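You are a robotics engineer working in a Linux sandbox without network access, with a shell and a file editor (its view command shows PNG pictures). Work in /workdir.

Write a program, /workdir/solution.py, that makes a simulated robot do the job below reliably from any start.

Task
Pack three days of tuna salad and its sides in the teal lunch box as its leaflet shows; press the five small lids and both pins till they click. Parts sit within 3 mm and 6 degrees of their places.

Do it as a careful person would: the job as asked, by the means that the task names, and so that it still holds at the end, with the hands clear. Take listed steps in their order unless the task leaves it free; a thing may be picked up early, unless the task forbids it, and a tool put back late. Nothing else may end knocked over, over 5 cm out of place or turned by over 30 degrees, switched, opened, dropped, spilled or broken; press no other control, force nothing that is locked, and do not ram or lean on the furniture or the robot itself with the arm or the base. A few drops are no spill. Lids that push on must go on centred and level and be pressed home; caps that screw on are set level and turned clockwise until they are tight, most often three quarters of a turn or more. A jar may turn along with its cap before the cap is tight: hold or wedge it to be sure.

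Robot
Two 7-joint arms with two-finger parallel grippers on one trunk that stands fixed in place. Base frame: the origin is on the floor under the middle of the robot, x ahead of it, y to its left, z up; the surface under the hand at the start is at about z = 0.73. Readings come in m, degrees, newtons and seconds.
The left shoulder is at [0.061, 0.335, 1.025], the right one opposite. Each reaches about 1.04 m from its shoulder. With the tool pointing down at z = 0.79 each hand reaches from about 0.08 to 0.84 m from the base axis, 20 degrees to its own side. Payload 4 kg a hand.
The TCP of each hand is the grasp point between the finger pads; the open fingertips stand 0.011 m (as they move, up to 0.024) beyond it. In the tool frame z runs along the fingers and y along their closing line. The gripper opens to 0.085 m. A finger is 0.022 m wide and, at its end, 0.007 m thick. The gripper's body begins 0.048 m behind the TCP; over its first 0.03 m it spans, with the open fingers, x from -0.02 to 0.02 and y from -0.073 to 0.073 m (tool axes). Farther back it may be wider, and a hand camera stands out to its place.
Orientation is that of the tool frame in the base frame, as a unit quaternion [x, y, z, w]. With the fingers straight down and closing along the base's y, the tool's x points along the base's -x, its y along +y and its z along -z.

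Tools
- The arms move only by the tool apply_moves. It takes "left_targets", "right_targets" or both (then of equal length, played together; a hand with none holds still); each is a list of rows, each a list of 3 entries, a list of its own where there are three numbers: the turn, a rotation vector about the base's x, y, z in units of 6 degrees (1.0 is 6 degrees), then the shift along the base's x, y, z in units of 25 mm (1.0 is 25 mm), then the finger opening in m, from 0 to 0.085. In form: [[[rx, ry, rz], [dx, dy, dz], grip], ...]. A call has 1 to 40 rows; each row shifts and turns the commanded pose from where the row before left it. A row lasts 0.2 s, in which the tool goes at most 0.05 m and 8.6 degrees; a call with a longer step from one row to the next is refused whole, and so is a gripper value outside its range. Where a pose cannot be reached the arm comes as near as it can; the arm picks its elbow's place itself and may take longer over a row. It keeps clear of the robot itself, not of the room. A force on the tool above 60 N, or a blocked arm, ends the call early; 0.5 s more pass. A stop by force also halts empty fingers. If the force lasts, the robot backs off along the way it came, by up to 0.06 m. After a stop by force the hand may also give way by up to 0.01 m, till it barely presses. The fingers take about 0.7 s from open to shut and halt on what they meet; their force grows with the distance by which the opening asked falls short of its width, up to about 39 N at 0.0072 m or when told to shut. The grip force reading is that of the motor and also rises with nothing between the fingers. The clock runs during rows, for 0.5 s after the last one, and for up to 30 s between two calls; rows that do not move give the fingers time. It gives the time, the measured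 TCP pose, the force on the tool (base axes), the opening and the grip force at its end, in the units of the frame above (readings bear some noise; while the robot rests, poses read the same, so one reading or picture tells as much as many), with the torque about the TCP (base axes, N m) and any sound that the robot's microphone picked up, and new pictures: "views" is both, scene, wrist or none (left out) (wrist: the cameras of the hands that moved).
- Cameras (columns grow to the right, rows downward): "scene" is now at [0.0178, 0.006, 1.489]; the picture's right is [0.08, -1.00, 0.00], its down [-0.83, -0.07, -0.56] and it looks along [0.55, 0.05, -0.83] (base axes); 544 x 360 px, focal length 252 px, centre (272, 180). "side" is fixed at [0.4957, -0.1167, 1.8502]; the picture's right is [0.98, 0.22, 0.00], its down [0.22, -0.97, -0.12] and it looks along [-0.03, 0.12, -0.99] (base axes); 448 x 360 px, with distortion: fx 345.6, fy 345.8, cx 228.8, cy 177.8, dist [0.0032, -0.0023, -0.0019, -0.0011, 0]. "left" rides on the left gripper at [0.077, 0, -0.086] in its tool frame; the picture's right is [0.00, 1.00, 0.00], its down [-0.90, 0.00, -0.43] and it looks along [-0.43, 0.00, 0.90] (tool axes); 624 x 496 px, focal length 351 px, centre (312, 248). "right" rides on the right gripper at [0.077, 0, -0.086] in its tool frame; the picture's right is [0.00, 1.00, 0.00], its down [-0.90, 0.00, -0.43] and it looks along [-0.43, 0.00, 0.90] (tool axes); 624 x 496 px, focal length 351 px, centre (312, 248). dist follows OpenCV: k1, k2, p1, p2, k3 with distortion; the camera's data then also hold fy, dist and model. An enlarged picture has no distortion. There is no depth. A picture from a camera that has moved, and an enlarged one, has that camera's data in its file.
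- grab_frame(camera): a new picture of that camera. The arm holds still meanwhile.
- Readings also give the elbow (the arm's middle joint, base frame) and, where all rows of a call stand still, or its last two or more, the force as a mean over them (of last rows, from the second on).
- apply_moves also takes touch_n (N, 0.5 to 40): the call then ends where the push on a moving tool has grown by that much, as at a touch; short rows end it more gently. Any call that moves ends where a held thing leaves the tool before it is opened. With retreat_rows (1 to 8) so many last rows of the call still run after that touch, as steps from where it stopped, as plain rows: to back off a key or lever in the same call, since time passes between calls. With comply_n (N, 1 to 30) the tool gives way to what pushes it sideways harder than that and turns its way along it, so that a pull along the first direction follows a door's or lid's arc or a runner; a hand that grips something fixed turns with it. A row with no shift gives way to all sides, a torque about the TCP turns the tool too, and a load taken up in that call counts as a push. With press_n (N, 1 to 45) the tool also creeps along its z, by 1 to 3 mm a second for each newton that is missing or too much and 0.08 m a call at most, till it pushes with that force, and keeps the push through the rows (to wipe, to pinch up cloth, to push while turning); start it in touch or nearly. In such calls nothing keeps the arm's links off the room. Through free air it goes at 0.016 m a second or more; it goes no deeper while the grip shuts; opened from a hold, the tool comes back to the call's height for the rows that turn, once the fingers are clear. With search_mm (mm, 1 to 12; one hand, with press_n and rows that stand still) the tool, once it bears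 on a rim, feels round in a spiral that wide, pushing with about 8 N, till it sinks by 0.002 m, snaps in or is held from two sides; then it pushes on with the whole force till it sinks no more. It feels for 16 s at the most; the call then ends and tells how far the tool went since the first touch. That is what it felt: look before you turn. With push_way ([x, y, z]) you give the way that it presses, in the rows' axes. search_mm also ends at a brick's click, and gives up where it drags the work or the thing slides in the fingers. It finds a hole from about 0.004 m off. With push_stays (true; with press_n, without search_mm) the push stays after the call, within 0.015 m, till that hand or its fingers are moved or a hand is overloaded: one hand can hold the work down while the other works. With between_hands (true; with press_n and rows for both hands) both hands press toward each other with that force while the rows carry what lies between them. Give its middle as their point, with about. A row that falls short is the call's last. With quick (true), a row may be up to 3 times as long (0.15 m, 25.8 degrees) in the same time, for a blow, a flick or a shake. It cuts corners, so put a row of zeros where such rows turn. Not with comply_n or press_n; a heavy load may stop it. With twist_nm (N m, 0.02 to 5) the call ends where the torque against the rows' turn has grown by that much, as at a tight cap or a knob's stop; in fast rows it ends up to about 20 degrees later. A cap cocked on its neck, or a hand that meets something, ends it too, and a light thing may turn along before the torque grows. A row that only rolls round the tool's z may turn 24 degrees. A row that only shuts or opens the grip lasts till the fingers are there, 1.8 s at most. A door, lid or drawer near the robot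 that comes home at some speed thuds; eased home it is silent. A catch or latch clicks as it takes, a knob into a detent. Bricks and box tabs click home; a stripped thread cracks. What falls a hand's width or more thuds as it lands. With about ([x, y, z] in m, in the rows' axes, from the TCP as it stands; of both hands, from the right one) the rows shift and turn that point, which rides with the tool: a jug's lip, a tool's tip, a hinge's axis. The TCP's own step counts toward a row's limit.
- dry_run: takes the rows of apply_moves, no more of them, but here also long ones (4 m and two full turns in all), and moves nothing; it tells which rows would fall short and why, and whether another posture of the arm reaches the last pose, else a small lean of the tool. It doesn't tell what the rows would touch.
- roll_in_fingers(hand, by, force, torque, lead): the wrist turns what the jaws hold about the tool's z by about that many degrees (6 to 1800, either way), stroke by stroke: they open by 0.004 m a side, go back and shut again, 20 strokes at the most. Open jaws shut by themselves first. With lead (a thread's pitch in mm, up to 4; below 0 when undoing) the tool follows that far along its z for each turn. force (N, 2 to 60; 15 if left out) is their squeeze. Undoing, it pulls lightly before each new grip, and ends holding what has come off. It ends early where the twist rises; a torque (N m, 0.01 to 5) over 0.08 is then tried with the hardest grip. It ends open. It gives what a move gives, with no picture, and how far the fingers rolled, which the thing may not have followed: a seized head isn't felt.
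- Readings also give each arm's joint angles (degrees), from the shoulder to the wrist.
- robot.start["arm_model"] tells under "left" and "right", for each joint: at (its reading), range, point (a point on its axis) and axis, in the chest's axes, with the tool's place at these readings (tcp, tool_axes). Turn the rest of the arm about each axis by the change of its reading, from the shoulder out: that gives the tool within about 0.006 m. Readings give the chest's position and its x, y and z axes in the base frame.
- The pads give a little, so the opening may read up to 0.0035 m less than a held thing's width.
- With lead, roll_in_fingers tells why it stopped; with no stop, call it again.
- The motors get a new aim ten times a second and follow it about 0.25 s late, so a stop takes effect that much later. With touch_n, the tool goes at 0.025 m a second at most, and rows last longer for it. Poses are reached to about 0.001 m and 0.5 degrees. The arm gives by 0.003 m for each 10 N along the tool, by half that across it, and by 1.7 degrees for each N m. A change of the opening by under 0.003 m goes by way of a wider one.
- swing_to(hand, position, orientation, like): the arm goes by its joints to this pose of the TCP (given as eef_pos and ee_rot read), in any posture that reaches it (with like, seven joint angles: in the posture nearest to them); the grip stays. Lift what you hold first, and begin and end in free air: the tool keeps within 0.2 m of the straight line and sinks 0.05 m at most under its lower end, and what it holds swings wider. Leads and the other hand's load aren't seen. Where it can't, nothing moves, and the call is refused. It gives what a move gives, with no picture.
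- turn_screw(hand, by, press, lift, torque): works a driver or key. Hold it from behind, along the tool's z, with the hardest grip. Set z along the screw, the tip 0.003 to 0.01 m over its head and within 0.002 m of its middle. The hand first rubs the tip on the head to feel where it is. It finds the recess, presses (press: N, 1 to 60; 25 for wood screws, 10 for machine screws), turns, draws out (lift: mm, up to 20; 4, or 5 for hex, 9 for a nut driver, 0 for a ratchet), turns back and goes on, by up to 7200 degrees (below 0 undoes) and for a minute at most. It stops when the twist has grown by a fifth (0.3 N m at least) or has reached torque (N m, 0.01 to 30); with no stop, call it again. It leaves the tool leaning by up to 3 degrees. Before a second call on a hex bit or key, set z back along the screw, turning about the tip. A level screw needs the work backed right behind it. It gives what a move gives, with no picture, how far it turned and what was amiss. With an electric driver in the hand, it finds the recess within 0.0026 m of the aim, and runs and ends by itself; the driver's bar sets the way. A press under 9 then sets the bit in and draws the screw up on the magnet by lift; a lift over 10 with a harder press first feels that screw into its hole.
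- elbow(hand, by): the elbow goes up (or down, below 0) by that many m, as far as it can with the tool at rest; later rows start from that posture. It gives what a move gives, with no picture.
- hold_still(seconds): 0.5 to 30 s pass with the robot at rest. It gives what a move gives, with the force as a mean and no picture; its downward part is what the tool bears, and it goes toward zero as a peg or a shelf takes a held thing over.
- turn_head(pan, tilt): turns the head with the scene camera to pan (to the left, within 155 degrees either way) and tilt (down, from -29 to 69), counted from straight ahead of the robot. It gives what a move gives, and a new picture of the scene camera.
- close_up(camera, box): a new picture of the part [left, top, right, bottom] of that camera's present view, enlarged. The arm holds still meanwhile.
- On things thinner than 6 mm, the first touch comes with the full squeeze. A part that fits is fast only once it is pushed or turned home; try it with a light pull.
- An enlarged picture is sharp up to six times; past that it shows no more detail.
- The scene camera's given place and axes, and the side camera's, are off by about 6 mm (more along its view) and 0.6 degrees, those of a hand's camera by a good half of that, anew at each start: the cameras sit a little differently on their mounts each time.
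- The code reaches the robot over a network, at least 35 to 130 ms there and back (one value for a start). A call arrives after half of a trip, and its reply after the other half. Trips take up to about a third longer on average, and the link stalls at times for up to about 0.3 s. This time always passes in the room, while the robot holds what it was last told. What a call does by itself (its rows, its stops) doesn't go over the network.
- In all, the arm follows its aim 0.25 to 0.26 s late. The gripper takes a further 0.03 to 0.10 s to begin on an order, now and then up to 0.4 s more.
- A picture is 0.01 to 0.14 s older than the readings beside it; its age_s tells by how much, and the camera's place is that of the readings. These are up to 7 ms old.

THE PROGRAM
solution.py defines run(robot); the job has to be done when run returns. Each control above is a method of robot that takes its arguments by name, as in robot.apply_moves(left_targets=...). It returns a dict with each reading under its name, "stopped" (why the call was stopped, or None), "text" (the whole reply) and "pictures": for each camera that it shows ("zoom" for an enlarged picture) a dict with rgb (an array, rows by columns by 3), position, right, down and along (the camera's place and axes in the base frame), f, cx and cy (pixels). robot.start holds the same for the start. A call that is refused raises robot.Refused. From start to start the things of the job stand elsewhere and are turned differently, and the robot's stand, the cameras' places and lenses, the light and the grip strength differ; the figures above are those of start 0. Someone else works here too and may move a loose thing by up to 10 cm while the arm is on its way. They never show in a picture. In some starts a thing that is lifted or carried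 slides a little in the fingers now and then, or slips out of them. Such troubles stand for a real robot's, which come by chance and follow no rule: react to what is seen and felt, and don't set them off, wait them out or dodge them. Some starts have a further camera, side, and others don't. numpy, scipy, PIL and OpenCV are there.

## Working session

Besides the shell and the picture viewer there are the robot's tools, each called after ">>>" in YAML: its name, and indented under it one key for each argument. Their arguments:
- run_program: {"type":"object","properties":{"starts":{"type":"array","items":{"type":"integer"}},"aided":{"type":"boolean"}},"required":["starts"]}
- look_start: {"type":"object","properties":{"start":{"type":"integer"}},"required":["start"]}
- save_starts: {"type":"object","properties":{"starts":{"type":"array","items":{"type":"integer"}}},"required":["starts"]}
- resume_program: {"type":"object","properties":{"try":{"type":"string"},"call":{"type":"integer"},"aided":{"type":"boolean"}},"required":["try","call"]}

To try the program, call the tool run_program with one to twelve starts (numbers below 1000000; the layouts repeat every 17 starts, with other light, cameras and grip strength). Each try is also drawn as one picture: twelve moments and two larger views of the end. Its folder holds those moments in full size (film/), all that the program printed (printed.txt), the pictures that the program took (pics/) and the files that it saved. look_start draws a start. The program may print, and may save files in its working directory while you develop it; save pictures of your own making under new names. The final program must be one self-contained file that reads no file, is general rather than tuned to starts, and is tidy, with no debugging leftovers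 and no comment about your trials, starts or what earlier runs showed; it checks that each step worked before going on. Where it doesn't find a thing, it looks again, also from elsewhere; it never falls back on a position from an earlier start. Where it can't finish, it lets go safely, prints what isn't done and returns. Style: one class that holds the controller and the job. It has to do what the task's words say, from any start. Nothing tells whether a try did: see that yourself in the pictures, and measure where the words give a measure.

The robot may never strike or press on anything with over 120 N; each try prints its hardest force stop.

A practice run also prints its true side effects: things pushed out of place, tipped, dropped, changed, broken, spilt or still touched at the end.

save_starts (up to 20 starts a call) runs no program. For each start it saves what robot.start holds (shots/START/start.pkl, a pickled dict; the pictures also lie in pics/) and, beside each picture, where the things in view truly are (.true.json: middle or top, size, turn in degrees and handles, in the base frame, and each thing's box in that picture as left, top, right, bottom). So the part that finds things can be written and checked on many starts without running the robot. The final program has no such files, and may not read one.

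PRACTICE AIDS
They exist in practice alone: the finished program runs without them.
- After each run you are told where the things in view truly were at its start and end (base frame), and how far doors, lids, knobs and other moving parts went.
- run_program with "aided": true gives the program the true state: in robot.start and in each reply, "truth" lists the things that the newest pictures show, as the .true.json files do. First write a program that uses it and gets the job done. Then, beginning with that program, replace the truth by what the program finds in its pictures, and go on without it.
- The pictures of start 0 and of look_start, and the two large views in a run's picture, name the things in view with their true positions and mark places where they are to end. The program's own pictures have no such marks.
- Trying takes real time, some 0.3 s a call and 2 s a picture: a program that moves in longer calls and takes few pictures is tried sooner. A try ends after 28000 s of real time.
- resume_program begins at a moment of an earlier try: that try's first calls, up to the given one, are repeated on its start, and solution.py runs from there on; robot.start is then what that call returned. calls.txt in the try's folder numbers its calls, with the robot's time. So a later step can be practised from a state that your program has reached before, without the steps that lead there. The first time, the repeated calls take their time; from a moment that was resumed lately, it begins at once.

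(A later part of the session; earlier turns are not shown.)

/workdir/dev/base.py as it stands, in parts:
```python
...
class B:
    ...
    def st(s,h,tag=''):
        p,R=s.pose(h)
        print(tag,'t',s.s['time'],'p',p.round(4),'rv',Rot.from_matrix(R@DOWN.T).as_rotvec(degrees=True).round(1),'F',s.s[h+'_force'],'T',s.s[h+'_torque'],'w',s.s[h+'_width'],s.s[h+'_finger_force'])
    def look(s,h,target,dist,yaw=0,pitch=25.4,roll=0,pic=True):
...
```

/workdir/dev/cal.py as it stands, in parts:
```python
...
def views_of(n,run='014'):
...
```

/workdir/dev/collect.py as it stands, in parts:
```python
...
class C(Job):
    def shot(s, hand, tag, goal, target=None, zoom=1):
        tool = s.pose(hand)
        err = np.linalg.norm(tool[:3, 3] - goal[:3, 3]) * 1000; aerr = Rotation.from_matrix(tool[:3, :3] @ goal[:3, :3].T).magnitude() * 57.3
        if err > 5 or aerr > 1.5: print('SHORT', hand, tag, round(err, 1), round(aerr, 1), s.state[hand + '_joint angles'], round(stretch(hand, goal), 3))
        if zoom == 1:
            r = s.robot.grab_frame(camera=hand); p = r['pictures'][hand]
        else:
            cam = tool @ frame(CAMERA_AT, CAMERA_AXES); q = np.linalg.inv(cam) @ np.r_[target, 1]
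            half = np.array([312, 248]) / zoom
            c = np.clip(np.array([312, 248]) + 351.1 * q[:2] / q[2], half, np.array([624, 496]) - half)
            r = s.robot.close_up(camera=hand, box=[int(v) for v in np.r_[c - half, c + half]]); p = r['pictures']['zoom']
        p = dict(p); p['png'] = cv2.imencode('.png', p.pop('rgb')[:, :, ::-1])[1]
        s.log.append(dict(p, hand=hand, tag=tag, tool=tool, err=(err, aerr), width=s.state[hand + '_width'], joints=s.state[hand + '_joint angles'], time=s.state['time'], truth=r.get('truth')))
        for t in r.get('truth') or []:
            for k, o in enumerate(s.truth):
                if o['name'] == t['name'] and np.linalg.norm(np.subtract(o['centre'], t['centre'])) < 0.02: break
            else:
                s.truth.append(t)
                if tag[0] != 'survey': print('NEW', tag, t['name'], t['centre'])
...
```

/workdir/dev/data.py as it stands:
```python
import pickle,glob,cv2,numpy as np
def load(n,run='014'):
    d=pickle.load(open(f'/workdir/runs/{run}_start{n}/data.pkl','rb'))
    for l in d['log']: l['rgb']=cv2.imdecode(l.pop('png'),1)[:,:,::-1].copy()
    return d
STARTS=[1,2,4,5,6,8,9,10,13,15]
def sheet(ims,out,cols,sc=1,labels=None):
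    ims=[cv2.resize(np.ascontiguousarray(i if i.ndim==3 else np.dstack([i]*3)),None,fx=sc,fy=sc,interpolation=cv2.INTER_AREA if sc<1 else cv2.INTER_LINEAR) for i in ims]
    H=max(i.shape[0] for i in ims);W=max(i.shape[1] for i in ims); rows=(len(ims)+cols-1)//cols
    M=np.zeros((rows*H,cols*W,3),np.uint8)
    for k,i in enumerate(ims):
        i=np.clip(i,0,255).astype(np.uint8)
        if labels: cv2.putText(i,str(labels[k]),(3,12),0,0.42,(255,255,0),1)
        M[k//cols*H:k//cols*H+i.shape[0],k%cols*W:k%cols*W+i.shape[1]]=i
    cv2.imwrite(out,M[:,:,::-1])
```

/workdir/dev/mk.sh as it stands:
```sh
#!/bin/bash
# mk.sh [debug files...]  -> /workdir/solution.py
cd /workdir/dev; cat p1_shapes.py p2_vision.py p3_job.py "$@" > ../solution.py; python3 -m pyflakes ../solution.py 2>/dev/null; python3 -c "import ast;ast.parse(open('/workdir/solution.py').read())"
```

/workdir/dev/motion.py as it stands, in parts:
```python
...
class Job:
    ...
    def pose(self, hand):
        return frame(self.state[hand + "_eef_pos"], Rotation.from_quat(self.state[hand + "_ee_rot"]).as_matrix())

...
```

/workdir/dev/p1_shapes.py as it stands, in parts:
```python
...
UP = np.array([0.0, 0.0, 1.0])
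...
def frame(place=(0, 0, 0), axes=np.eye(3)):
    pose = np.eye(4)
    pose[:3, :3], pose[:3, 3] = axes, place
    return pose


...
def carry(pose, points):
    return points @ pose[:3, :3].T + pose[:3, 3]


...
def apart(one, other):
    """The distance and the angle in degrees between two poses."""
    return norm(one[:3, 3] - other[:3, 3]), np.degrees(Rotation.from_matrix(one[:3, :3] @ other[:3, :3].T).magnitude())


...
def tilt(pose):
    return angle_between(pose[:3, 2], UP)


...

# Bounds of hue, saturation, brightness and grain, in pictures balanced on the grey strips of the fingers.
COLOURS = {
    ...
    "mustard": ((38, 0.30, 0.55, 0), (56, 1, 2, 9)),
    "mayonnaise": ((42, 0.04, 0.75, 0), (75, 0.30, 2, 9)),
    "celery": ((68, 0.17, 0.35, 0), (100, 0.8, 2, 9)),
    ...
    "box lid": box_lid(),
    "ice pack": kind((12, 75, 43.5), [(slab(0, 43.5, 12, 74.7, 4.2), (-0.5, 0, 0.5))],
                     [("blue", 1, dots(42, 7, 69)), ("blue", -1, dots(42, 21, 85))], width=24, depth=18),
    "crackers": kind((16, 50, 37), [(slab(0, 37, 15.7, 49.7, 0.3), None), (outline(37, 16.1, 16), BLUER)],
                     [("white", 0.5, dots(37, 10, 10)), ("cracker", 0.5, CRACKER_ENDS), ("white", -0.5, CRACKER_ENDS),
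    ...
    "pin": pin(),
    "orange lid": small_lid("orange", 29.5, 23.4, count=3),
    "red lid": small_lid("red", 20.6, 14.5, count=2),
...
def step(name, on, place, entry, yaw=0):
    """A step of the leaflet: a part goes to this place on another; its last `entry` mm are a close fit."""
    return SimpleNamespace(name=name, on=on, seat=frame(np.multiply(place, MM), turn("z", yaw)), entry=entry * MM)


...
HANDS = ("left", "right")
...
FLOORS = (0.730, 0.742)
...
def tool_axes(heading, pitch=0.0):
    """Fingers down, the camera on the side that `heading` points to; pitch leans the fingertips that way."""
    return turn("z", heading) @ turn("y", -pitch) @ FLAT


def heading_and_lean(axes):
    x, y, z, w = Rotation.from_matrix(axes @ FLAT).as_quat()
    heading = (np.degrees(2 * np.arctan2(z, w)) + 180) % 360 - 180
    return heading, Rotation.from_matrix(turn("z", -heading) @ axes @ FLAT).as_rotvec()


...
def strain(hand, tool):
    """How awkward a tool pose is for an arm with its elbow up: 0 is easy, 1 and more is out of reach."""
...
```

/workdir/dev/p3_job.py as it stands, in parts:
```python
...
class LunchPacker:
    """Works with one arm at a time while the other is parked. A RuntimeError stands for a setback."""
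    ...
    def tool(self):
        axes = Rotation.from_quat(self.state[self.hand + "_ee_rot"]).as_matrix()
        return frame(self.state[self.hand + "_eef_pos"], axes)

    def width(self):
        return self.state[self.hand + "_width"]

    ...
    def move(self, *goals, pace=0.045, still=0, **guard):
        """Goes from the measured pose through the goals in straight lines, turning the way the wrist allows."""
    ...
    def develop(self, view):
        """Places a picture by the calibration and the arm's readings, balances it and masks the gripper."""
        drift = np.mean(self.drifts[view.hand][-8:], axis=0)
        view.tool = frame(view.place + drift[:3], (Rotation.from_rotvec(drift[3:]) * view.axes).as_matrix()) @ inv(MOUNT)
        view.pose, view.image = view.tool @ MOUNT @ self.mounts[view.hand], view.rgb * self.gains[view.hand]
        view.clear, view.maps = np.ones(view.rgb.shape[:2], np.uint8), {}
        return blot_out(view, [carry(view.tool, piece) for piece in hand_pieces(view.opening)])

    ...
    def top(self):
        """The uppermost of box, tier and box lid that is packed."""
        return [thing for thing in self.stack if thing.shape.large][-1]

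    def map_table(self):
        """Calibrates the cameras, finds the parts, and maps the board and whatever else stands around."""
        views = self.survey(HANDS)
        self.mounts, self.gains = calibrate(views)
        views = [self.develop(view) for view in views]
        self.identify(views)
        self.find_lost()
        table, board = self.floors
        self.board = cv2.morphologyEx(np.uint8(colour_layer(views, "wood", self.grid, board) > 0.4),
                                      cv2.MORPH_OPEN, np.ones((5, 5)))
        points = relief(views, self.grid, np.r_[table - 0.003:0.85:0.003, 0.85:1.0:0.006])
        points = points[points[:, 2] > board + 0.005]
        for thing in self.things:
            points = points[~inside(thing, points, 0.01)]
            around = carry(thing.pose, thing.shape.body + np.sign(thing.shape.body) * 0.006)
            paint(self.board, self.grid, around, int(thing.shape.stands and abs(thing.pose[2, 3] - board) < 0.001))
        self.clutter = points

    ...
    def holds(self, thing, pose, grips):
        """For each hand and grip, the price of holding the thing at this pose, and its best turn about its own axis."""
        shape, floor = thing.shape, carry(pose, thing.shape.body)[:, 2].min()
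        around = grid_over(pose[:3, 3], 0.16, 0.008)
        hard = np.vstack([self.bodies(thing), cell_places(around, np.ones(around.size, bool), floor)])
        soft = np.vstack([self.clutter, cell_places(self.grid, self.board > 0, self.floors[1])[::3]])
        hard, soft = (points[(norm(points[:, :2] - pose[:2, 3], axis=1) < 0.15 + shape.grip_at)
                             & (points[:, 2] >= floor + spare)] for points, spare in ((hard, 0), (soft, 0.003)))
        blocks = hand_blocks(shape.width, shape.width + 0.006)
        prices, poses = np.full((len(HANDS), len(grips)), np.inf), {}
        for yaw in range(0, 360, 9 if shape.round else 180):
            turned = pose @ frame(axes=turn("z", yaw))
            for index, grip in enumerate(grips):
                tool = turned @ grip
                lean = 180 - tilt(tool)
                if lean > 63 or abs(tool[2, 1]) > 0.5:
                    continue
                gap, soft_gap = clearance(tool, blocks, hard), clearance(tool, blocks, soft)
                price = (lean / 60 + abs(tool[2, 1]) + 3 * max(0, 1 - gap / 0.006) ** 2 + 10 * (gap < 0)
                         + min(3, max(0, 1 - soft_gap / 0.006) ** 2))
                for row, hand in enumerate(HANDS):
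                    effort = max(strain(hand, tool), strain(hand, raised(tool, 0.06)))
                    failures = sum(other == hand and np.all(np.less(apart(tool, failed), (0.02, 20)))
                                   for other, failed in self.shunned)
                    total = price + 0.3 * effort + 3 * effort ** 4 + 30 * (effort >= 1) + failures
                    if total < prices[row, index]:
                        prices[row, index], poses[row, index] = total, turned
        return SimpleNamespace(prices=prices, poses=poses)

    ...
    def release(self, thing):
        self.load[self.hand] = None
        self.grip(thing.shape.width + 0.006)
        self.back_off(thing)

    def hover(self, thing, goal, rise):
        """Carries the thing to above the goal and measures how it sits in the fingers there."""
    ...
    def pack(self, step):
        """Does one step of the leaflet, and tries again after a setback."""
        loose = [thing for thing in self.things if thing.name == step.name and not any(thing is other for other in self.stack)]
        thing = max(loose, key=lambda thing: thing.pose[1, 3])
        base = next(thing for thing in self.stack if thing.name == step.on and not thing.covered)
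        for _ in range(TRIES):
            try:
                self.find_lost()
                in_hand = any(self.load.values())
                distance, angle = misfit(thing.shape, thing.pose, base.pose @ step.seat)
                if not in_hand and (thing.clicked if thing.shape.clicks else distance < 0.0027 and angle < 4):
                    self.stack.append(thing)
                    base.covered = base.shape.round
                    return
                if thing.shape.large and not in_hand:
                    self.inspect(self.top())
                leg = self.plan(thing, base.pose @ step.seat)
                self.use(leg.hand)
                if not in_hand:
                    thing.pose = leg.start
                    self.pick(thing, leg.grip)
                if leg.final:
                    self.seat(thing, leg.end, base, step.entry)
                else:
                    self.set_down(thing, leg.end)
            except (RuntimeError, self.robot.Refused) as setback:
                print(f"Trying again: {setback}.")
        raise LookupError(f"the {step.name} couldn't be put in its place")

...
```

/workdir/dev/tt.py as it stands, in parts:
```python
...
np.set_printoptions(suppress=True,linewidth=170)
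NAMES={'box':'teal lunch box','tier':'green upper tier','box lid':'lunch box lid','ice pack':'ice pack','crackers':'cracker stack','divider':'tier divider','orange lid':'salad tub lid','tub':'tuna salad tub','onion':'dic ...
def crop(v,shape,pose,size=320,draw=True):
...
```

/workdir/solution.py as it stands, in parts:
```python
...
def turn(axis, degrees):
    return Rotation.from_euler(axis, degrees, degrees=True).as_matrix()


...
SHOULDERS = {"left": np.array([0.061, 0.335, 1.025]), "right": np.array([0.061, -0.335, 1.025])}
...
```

```bash
cd /workdir/dev; python3 - <<'E'
s=open('p3_job.py').read()
s=s.replace("        table, board = self.floors\n","        board = self.top().pose[2, 3]\n        table, board = self.floors = board - (FLOORS[1] - FLOORS[0]), board\n")
open('p3_job.py','w').write(s)
E
cat > debug.py <<'E'


import pickle, time, traceback
NAMES={'box':'teal lunch box','tier':'green upper tier','box lid':'lunch box lid','ice pack':'ice pack','crackers':'cracker stack','divider':'tier divider','orange lid':'salad tub lid','tub':'tuna salad tub','onion':'diced onion pot','celery':'diced celery pot','mustard':'mustard pot','mayonnaise':'mayonnaise pot'}
np.set_printoptions(suppress=True, linewidth=200)
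def _mm(v): return np.round(np.asarray(v) * 1000, 1).tolist()
def _pp(p):
    h, l = heading_and_lean(p[:3, :3]); return '%s h%.0f l%.0f' % (np.round(p[:3, 3], 3).tolist(), h, np.degrees(norm(l)))
_fit = fit_edges
LAST = []
def fit_edges(views, edges, pose, *a, **k):
    r = _fit(views, edges, pose, *a, **k); LAST[:] = [views, pose, r]; return r
class Spy:
    def __init__(s, robot, job): s._r, s._j, s.start, s.Refused, s.n = robot, job, robot.start, robot.Refused, 0
    def __getattr__(s, name):
        def call(**k):
            s.n += 1; r = getattr(s._r, name)(**k)
            if r.get('truth'): s._j.truth = r['truth']
            if r.get('heard') or r.get('stopped'): print('      call', s.n, 'heard', r.get('heard'), '|', (r.get('stopped') or '')[:150], '| F', r.get(s._j.hand + '_force'))
            extra = [q for q in r if 'reach' in q or 'short' in q]
            if extra: print('      call', s.n, [(q, r[q]) for q in extra])
            return r
        return call
class Dbg(LunchPacker):
    def __init__(s, robot):
        s.truth, s.log, s.nview = [], [], 0
        super().__init__(Spy(robot, s))
    def err(s, t):
        c = carry(t.pose, UP * t.shape.height / 2)
        T = [np.subtract(c, q['centre']) for q in s.truth if q['name'] == NAMES.get(t.name)]
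        return 'err %s' % _mm(min(T, key=norm)) if T and norm(min(T, key=norm)) < 0.03 else ''
    def look(s):
        v = super().look(); s.nview += 1; v.no = s.nview; return v
    def keep(s, tag, t, views, before, after, sure):
        s.log.append(dict(tag=tag, name=t.name, before=before, after=after, sure=sure, truth=s.truth, time=s.state['time'], views=[
            dict(no=v.no, hand=v.hand, jpg=cv2.imencode('.jpg', v.rgb[:, :, ::-1], [1, 95])[1], clear=cv2.imencode('.png', v.clear)[1], pose=v.pose, tool=v.tool, f=v.f, centre=v.centre, gain=s.gains[v.hand], opening=v.opening) for v in views]))
        return len(s.log) - 1
    def identify(s, views):
        lost = [t for t in s.things if not t.known]; t0 = time.time()
        super().identify(views)
        k = s.keep('survey', s.things[0], views, None, [(t.name, t.pose) for t in s.things], 0)
        print('#%d identify %.0fs' % (k, time.time() - t0), '; '.join('%s %s t%.0f' % (t.name, np.round(t.pose[:3, 3], 3).tolist(), tilt(t.pose)) if t.known else t.name + ' MISSING' for t in lost))
    def map_table(s):
        super().map_table(); print('mapped', s.state['time'], len(s.clutter), s.floors)
        s.log.append(dict(tag='map', clutter=s.clutter, board=s.board, things=[(t.name, t.pose) for t in s.things]))
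    def refit(s, t, views):
        before = t.pose; off = super().refit(t, views); V, _, (pose, sure) = LAST
        print('   #%d refit %s sure %.2f d %s tilt %.1f %s' % (s.keep('refit', t, V, before, pose, sure), t.name, sure, _mm((pose - before)[:3, 3]), tilt(pose), s.err(t)))
        return off
    def check_hold(s, t, view):
        before = t.hold; sure = _fit([view], t.shape.edges, view.tool @ t.hold, (2, 0.3, 2, 1, 3, 0.5), view.tool)[1]
        r = super().check_hold(t, view); d = t.hold @ inv(before)
        print('   #%d hold %s sure %.2f d %s rot %s %s' % (s.keep('hold', t, [view], view.tool @ before, view.tool @ t.hold, sure), t.name, sure, _mm(d[:3, 3]), np.round(Rotation.from_matrix(d[:3, :3]).as_rotvec(degrees=True), 1).tolist(), s.err(t)))
        return r
    def plan(s, t, goal):
        t0 = time.time(); leg = super().plan(t, goal)
        print('  plan %s %s %s -> %s %s (%.1fs) t=%.0f' % (t.name, leg.hand, _pp(leg.start @ leg.grip) if leg.start is not None else '-', _pp(leg.end @ leg.grip), 'FINAL' if leg.final else 'rest', time.time() - t0, s.state['time']))
        return leg
    def travel(s, goal):
        super().travel(goal); d, a = apart(s.tool(), goal)
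        if d > 0.007 or a > 2: print('   SHORT travel %.1fmm %.1fdeg' % (d * 1000, a), s.hand, _pp(goal), 'strain %.2f' % strain(s.hand, goal), s.state[s.hand + '_joint angles'])
    def settle(s, goal):
        n = s.robot.n; ok = super().settle(goal)
        print('    settle', ok, s.robot.n - n, _mm((s.tool() - goal)[:3, 3]), '%.2f' % apart(s.tool(), goal)[1])
        return ok
    def grip(s, opening):
        super().grip(opening)
        if not opening: print('    width', s.width(), s.state[s.hand + '_finger_force'])
    def lower(s, t, goal, entry):
        ok = super().lower(t, goal, entry)
        print('    lower', ok, _mm((t.pose - goal)[:3, 3]), 'F', s.state[s.hand + '_force'], 'clicked', t.clicked)
        return ok
    def pack(s, step):
        print('STEP', step.name, 't=%.0f' % s.state['time'], 'call', s.robot.n)
        super().pack(step)
        t = s.stack[-1]; print('  done', t.name, 'in box frame', _mm((inv(s.stack[0].pose) @ t.pose)[:3, 3]))
def run(robot):
    job = Dbg(robot)
    try: job.run()
    except Exception: traceback.print_exc(); print(traceback.format_exc())
    print('END t=%.0f' % job.state['time'], 'pictures', job.nview)
    pickle.dump(job.log, open('log.pkl', 'wb'))
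E
cat > t8.py <<'E'
# offline: real survey pictures, ideal robot, mocked near vision
import sys,time,pickle,os; sys.path.insert(0,'/workdir/dev')
import cal as oldcal, data
exec(''.join(open('/workdir/dev/'+f).read() for f in('p1_shapes.py','p2_vision.py','p3_job.py','debug.py')))
class Fake:
    class Refused(Exception): pass
    def __init__(s):
        s.P={'left':frame((0.53,0.12,1.02),tool_axes(180)),'right':frame((0.5,-0.35,1.04),tool_axes(-180))}; s.w=dict.fromkeys(HANDS,0.085); s.t=0; s.job=None; s.cur=None
        s.start=dict(s.read(),arm_model={h:dict(at=[0]*6+[k],axis=[[0,0,1]]*7) for h,k in zip(HANDS,(1,-1))})
    def read(s):
        r=dict(stopped=None,time=s.t)
        for h in HANDS: r.update({h+'_eef_pos':s.P[h][:3,3].copy(),h+'_ee_rot':Rotation.from_matrix(s.P[h][:3,:3]).as_quat(),h+'_width':s.w[h],h+'_force':0,h+'_finger_force':0,h+'_joint angles':0})
        return r
    def apply_moves(s,touch_n=None,**k):
        (key,rows),=k.items(); h=key[:-8]; s.t+=0.6
        for r,d,g in rows:
            assert norm(r)*6<8.6 and norm(d)*0.025<0.05 and 0<=g<=0.085
            s.P[h]=frame(s.P[h][:3,3]+np.multiply(d,0.025),Rotation.from_rotvec(np.multiply(r,6),degrees=True).as_matrix()@s.P[h][:3,:3]); s.t+=max(0.2,norm(d) if touch_n else 0)
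            s.w[h]=max(g,s.cur.shape.width if s.cur else 0)
        return s.read()
class Off(Dbg):
    def survey(s,hands,shift=(0,0)):
        V,s.truth=oldcal.views_of(s.n); V=V[:12]
        for k,v in enumerate(V): v.opening=v.width; v.place=v.given[:3,3]; v.axes=Rotation.from_matrix(v.given[:3,:3]); v.no=k
        s.drifts={h:[np.zeros(6)] for h in HANDS}
        return [s.develop(v) for v in V]
    def map_table(s):
        f='/tmp/map%d.pkl'%s.n
        if not os.path.exists(f):
            t=time.time(); super().map_table(); print('map time',time.time()-t,[(t.name,s.err(t)) for t in s.things if s.err(t)])
            pickle.dump(([t.pose for t in s.things],s.board,s.clutter,s.floors),open(f,'wb'))
        P,s.board,s.clutter,s.floors=pickle.load(open(f,'rb'))
        for t,p in zip(s.things,P): t.pose,t.known=p,True
    def look(s): s.nview+=1; return None
    def refit(s,t,v): return 0
    def check_hold(s,t,v): return 0,0
    def settle(s,g): s.move(g,touch_n=4); return True
    def grip(s,o): LunchPacker.grip(s,o)
    def pick(s,t,g): s.robot._r.cur=t; super().pick(t,g)
    def lower(s,t,goal,entry): s.move(goal@inv(t.hold),touch_n=4); t.clicked=t.shape.clicks; return True
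    def set_down(s,t,goal): s.hover(t,goal,0.025); s.move(goal@inv(t.hold)); s.release(t)
    def pack(s,step): LunchPacker.pack(s,step)
if __name__=='__main__':
  for n in map(int,sys.argv[1:]):
    print('=====',n); j=Off(Fake()); j.n=n; j.run(); print(j.state['time'],j.nview)
E
time python3 t8.py 4
```

```text
===== 4
#0 identify 58s box [0.652, 0.095, 0.742] t0; tier [0.669, 0.459, 0.742] t0; box lid [0.48, 0.415, 0.742] t0; ice pack [0.538, 0.12, 0.742] t0; crackers [0.482, -0.005, 0.742] t0; divider [0.48, 0.125, 0.747] t0; divider [0.44, 0.125, 0.747] t0; pin [0.452, -0.12, 0.744] t0; pin [0.452, -0.07, 0.745] t0; orange lid [0.581, -0.084, 0.742] t0; orange lid [0.61, -0.178, 0.742] t0; orange lid [0.61, -0.266, 0.742] t0; red lid [0.419, -0.196, 0.741] t33; red lid [0.489, -0.245, 0.742] t0; tub [0.592, -0.379, 0.73] t0; tub [0.699, -0.148, 0.742] t0; tub [0.792, -0.233, 0.73] t0; onion [0.68, -0.251, 0.742] t0; celery [0.467, -0.334, 0.73] t0; mustard [0.745, -0.342, 0.745] t82; mayonnaise [0.675, -0.077, 0.742] t0
mapped 0 9164 (np.float64(0.73), np.float64(0.742))
map time 68.91199445724487 [('box', 'err [-0.2, -0.1, -0.4]'), ('tier', 'err [0.5, 0.1, 0.2]'), ('box lid', 'err [0.3, -0.0, 0.2]'), ('ice pack', 'err [-0.1, 0.0, -0.2]'), ('crackers', 'err [0.0, 0.2, -0.5]'), ('divider', 'err [-0.1, 0.0, 1.4]'), ('divider', 'err [0.1, 0.1, 0.9]'), ('orange lid', 'err [0.1, -0.1, 0.0]'), ('orange lid', 'err [0.2, 0.0, 0.0]'), ('tub', 'err [0.1, 0.2, 0.5]'), ('tub', 'err [-0.1, -0.1, 0.5]'), ('tub', 'err [-0.2, 0.4, 0.5]'), ('onion', 'err [0.3, 0.1, 0.2]'), ('celery', 'err [0.4, 0.0, 0.2]'), ('mustard', 'err [-0.2, 0.2, -0.0]'), ('mayonnaise', 'err [-0.0, -0.0, 0.2]')]
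  plan ice pack left [0.538, 0.123, 0.792] h-90 l10 -> [0.69, 0.098, 0.797] h-90 l10 FINAL (0.0s) t=0
  plan tub right [0.699, -0.148, 0.794] h-45 l0 -> [0.512, -0.108, 0.794] h-36 l0 rest (2.8s) t=22
  plan tub left [0.512, -0.108, 0.794] h-36 l0 -> [0.628, 0.158, 0.799] h-54 l0 FINAL (0.8s) t=43
  plan tub right [0.789, -0.233, 0.781] h9 l10 -> [0.51, -0.107, 0.793] h-27 l10 rest (2.8s) t=65
  plan tub left [0.512, -0.108, 0.794] h18 l0 -> [0.628, 0.095, 0.799] h-45 l0 FINAL (0.8s) t=84
  plan tub right [0.592, -0.379, 0.782] h-72 l0 -> [0.628, 0.032, 0.799] h54 l0 FINAL (0.7s) t=105
  plan orange lid left [0.581, -0.084, 0.764] h-36 l0 -> [0.628, 0.158, 0.804] h-54 l0 FINAL (0.6s) t=127
  plan orange lid left [0.608, -0.176, 0.765] h-45 l10 -> [0.626, 0.097, 0.805] h-45 l10 FINAL (0.6s) t=149
  plan orange lid right [0.61, -0.266, 0.764] h-54 l0 -> [0.628, 0.032, 0.804] h-54 l0 FINAL (0.6s) t=164
  plan tier left [0.738, 0.461, 0.788] h92 l0 -> [0.583, 0.095, 0.84] h-90 l0 FINAL (0.1s) t=195
  plan mustard right [0.747, -0.383, 0.763] h-73 l40 -> [0.674, 0.038, 0.843] h-45 l45 FINAL (6.2s) t=226
  plan mayonnaise right [0.675, -0.077, 0.79] h90 l0 -> [0.621, 0.029, 0.848] h54 l0 FINAL (0.6s) t=247
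  plan red lid left [0.407, -0.194, 0.764] h-153 l25 -> [0.681, 0.032, 0.855] h-54 l10 FINAL (0.5s) t=264
  plan red lid right [0.489, -0.245, 0.768] h90 l0 -> [0.621, 0.029, 0.854] h54 l0 FINAL (0.6s) t=289
  plan onion right [0.68, -0.251, 0.79] h-54 l0 -> [0.52, -0.07, 0.79] h90 l0 rest (1.9s) t=309
  plan onion left [0.52, -0.07, 0.79] h-90 l0 -> [0.683, 0.161, 0.848] h-45 l0 FINAL (0.6s) t=326
  plan celery right [0.467, -0.334, 0.778] h-81 l0 -> [0.52, -0.07, 0.79] h90 l0 rest (2.6s) t=348
  plan celery left [0.52, -0.07, 0.79] h-90 l0 -> [0.621, 0.161, 0.848] h-54 l0 FINAL (0.6s) t=368
  plan divider left [0.44, 0.125, 0.796] h-90 l0 -> [0.652, 0.062, 0.849] h-0 l0 FINAL (0.0s) t=390
  plan divider left [0.48, 0.125, 0.796] h-90 l0 -> [0.652, 0.128, 0.849] h-0 l0 FINAL (0.1s) t=406
  plan crackers left [0.482, -0.005, 0.793] h-0 l0 -> [0.652, 0.095, 0.851] h-0 l0 FINAL (0.0s) t=423
  plan box lid left [0.48, 0.415, 0.784] h-78 l0 -> [0.652, 0.095, 0.877] h-90 l0 FINAL (0.0s) t=444
  plan pin left [0.452, -0.07, 0.832] h-108 l0 -> [0.652, 0.204, 0.875] h-81 l0 FINAL (0.6s) t=469
  plan pin left [0.453, -0.117, 0.831] h-99 l10 -> [0.649, -0.013, 0.876] h-27 l10 FINAL (0.6s) t=485
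The lunch box is packed and pinned shut.
506.10399999999004 74
real	1m36.231s
user	1m55.414s
sys	0m1.737s
```

```bash
cd /workdir/dev; python3 - <<'E'
s=open('p3_job.py').read()
s=s.replace('''                    self.stack.append(thing)
                    base.covered''','''                    if apart(thing.pose, base.pose @ step.seat)[1] > 90:
                        thing.pose = thing.pose @ frame(axes=turn("z", 180))
                    self.stack.append(thing)
                    base.covered''')
s=s.replace('''                    total = price + 0.3 * effort + 3 * effort ** 4 + 30 * (effort >= 1) + failures
''','''                    outward = tool[1, 0] * SHOULDERS[hand][1]
                    total = price + 0.1 * outward + 0.3 * effort + 3 * effort ** 4 + 30 * (effort >= 1) + failures
''')
open('p3_job.py','w').write(s)
E
./mk.sh debug.py
```

```text
(no output)
```

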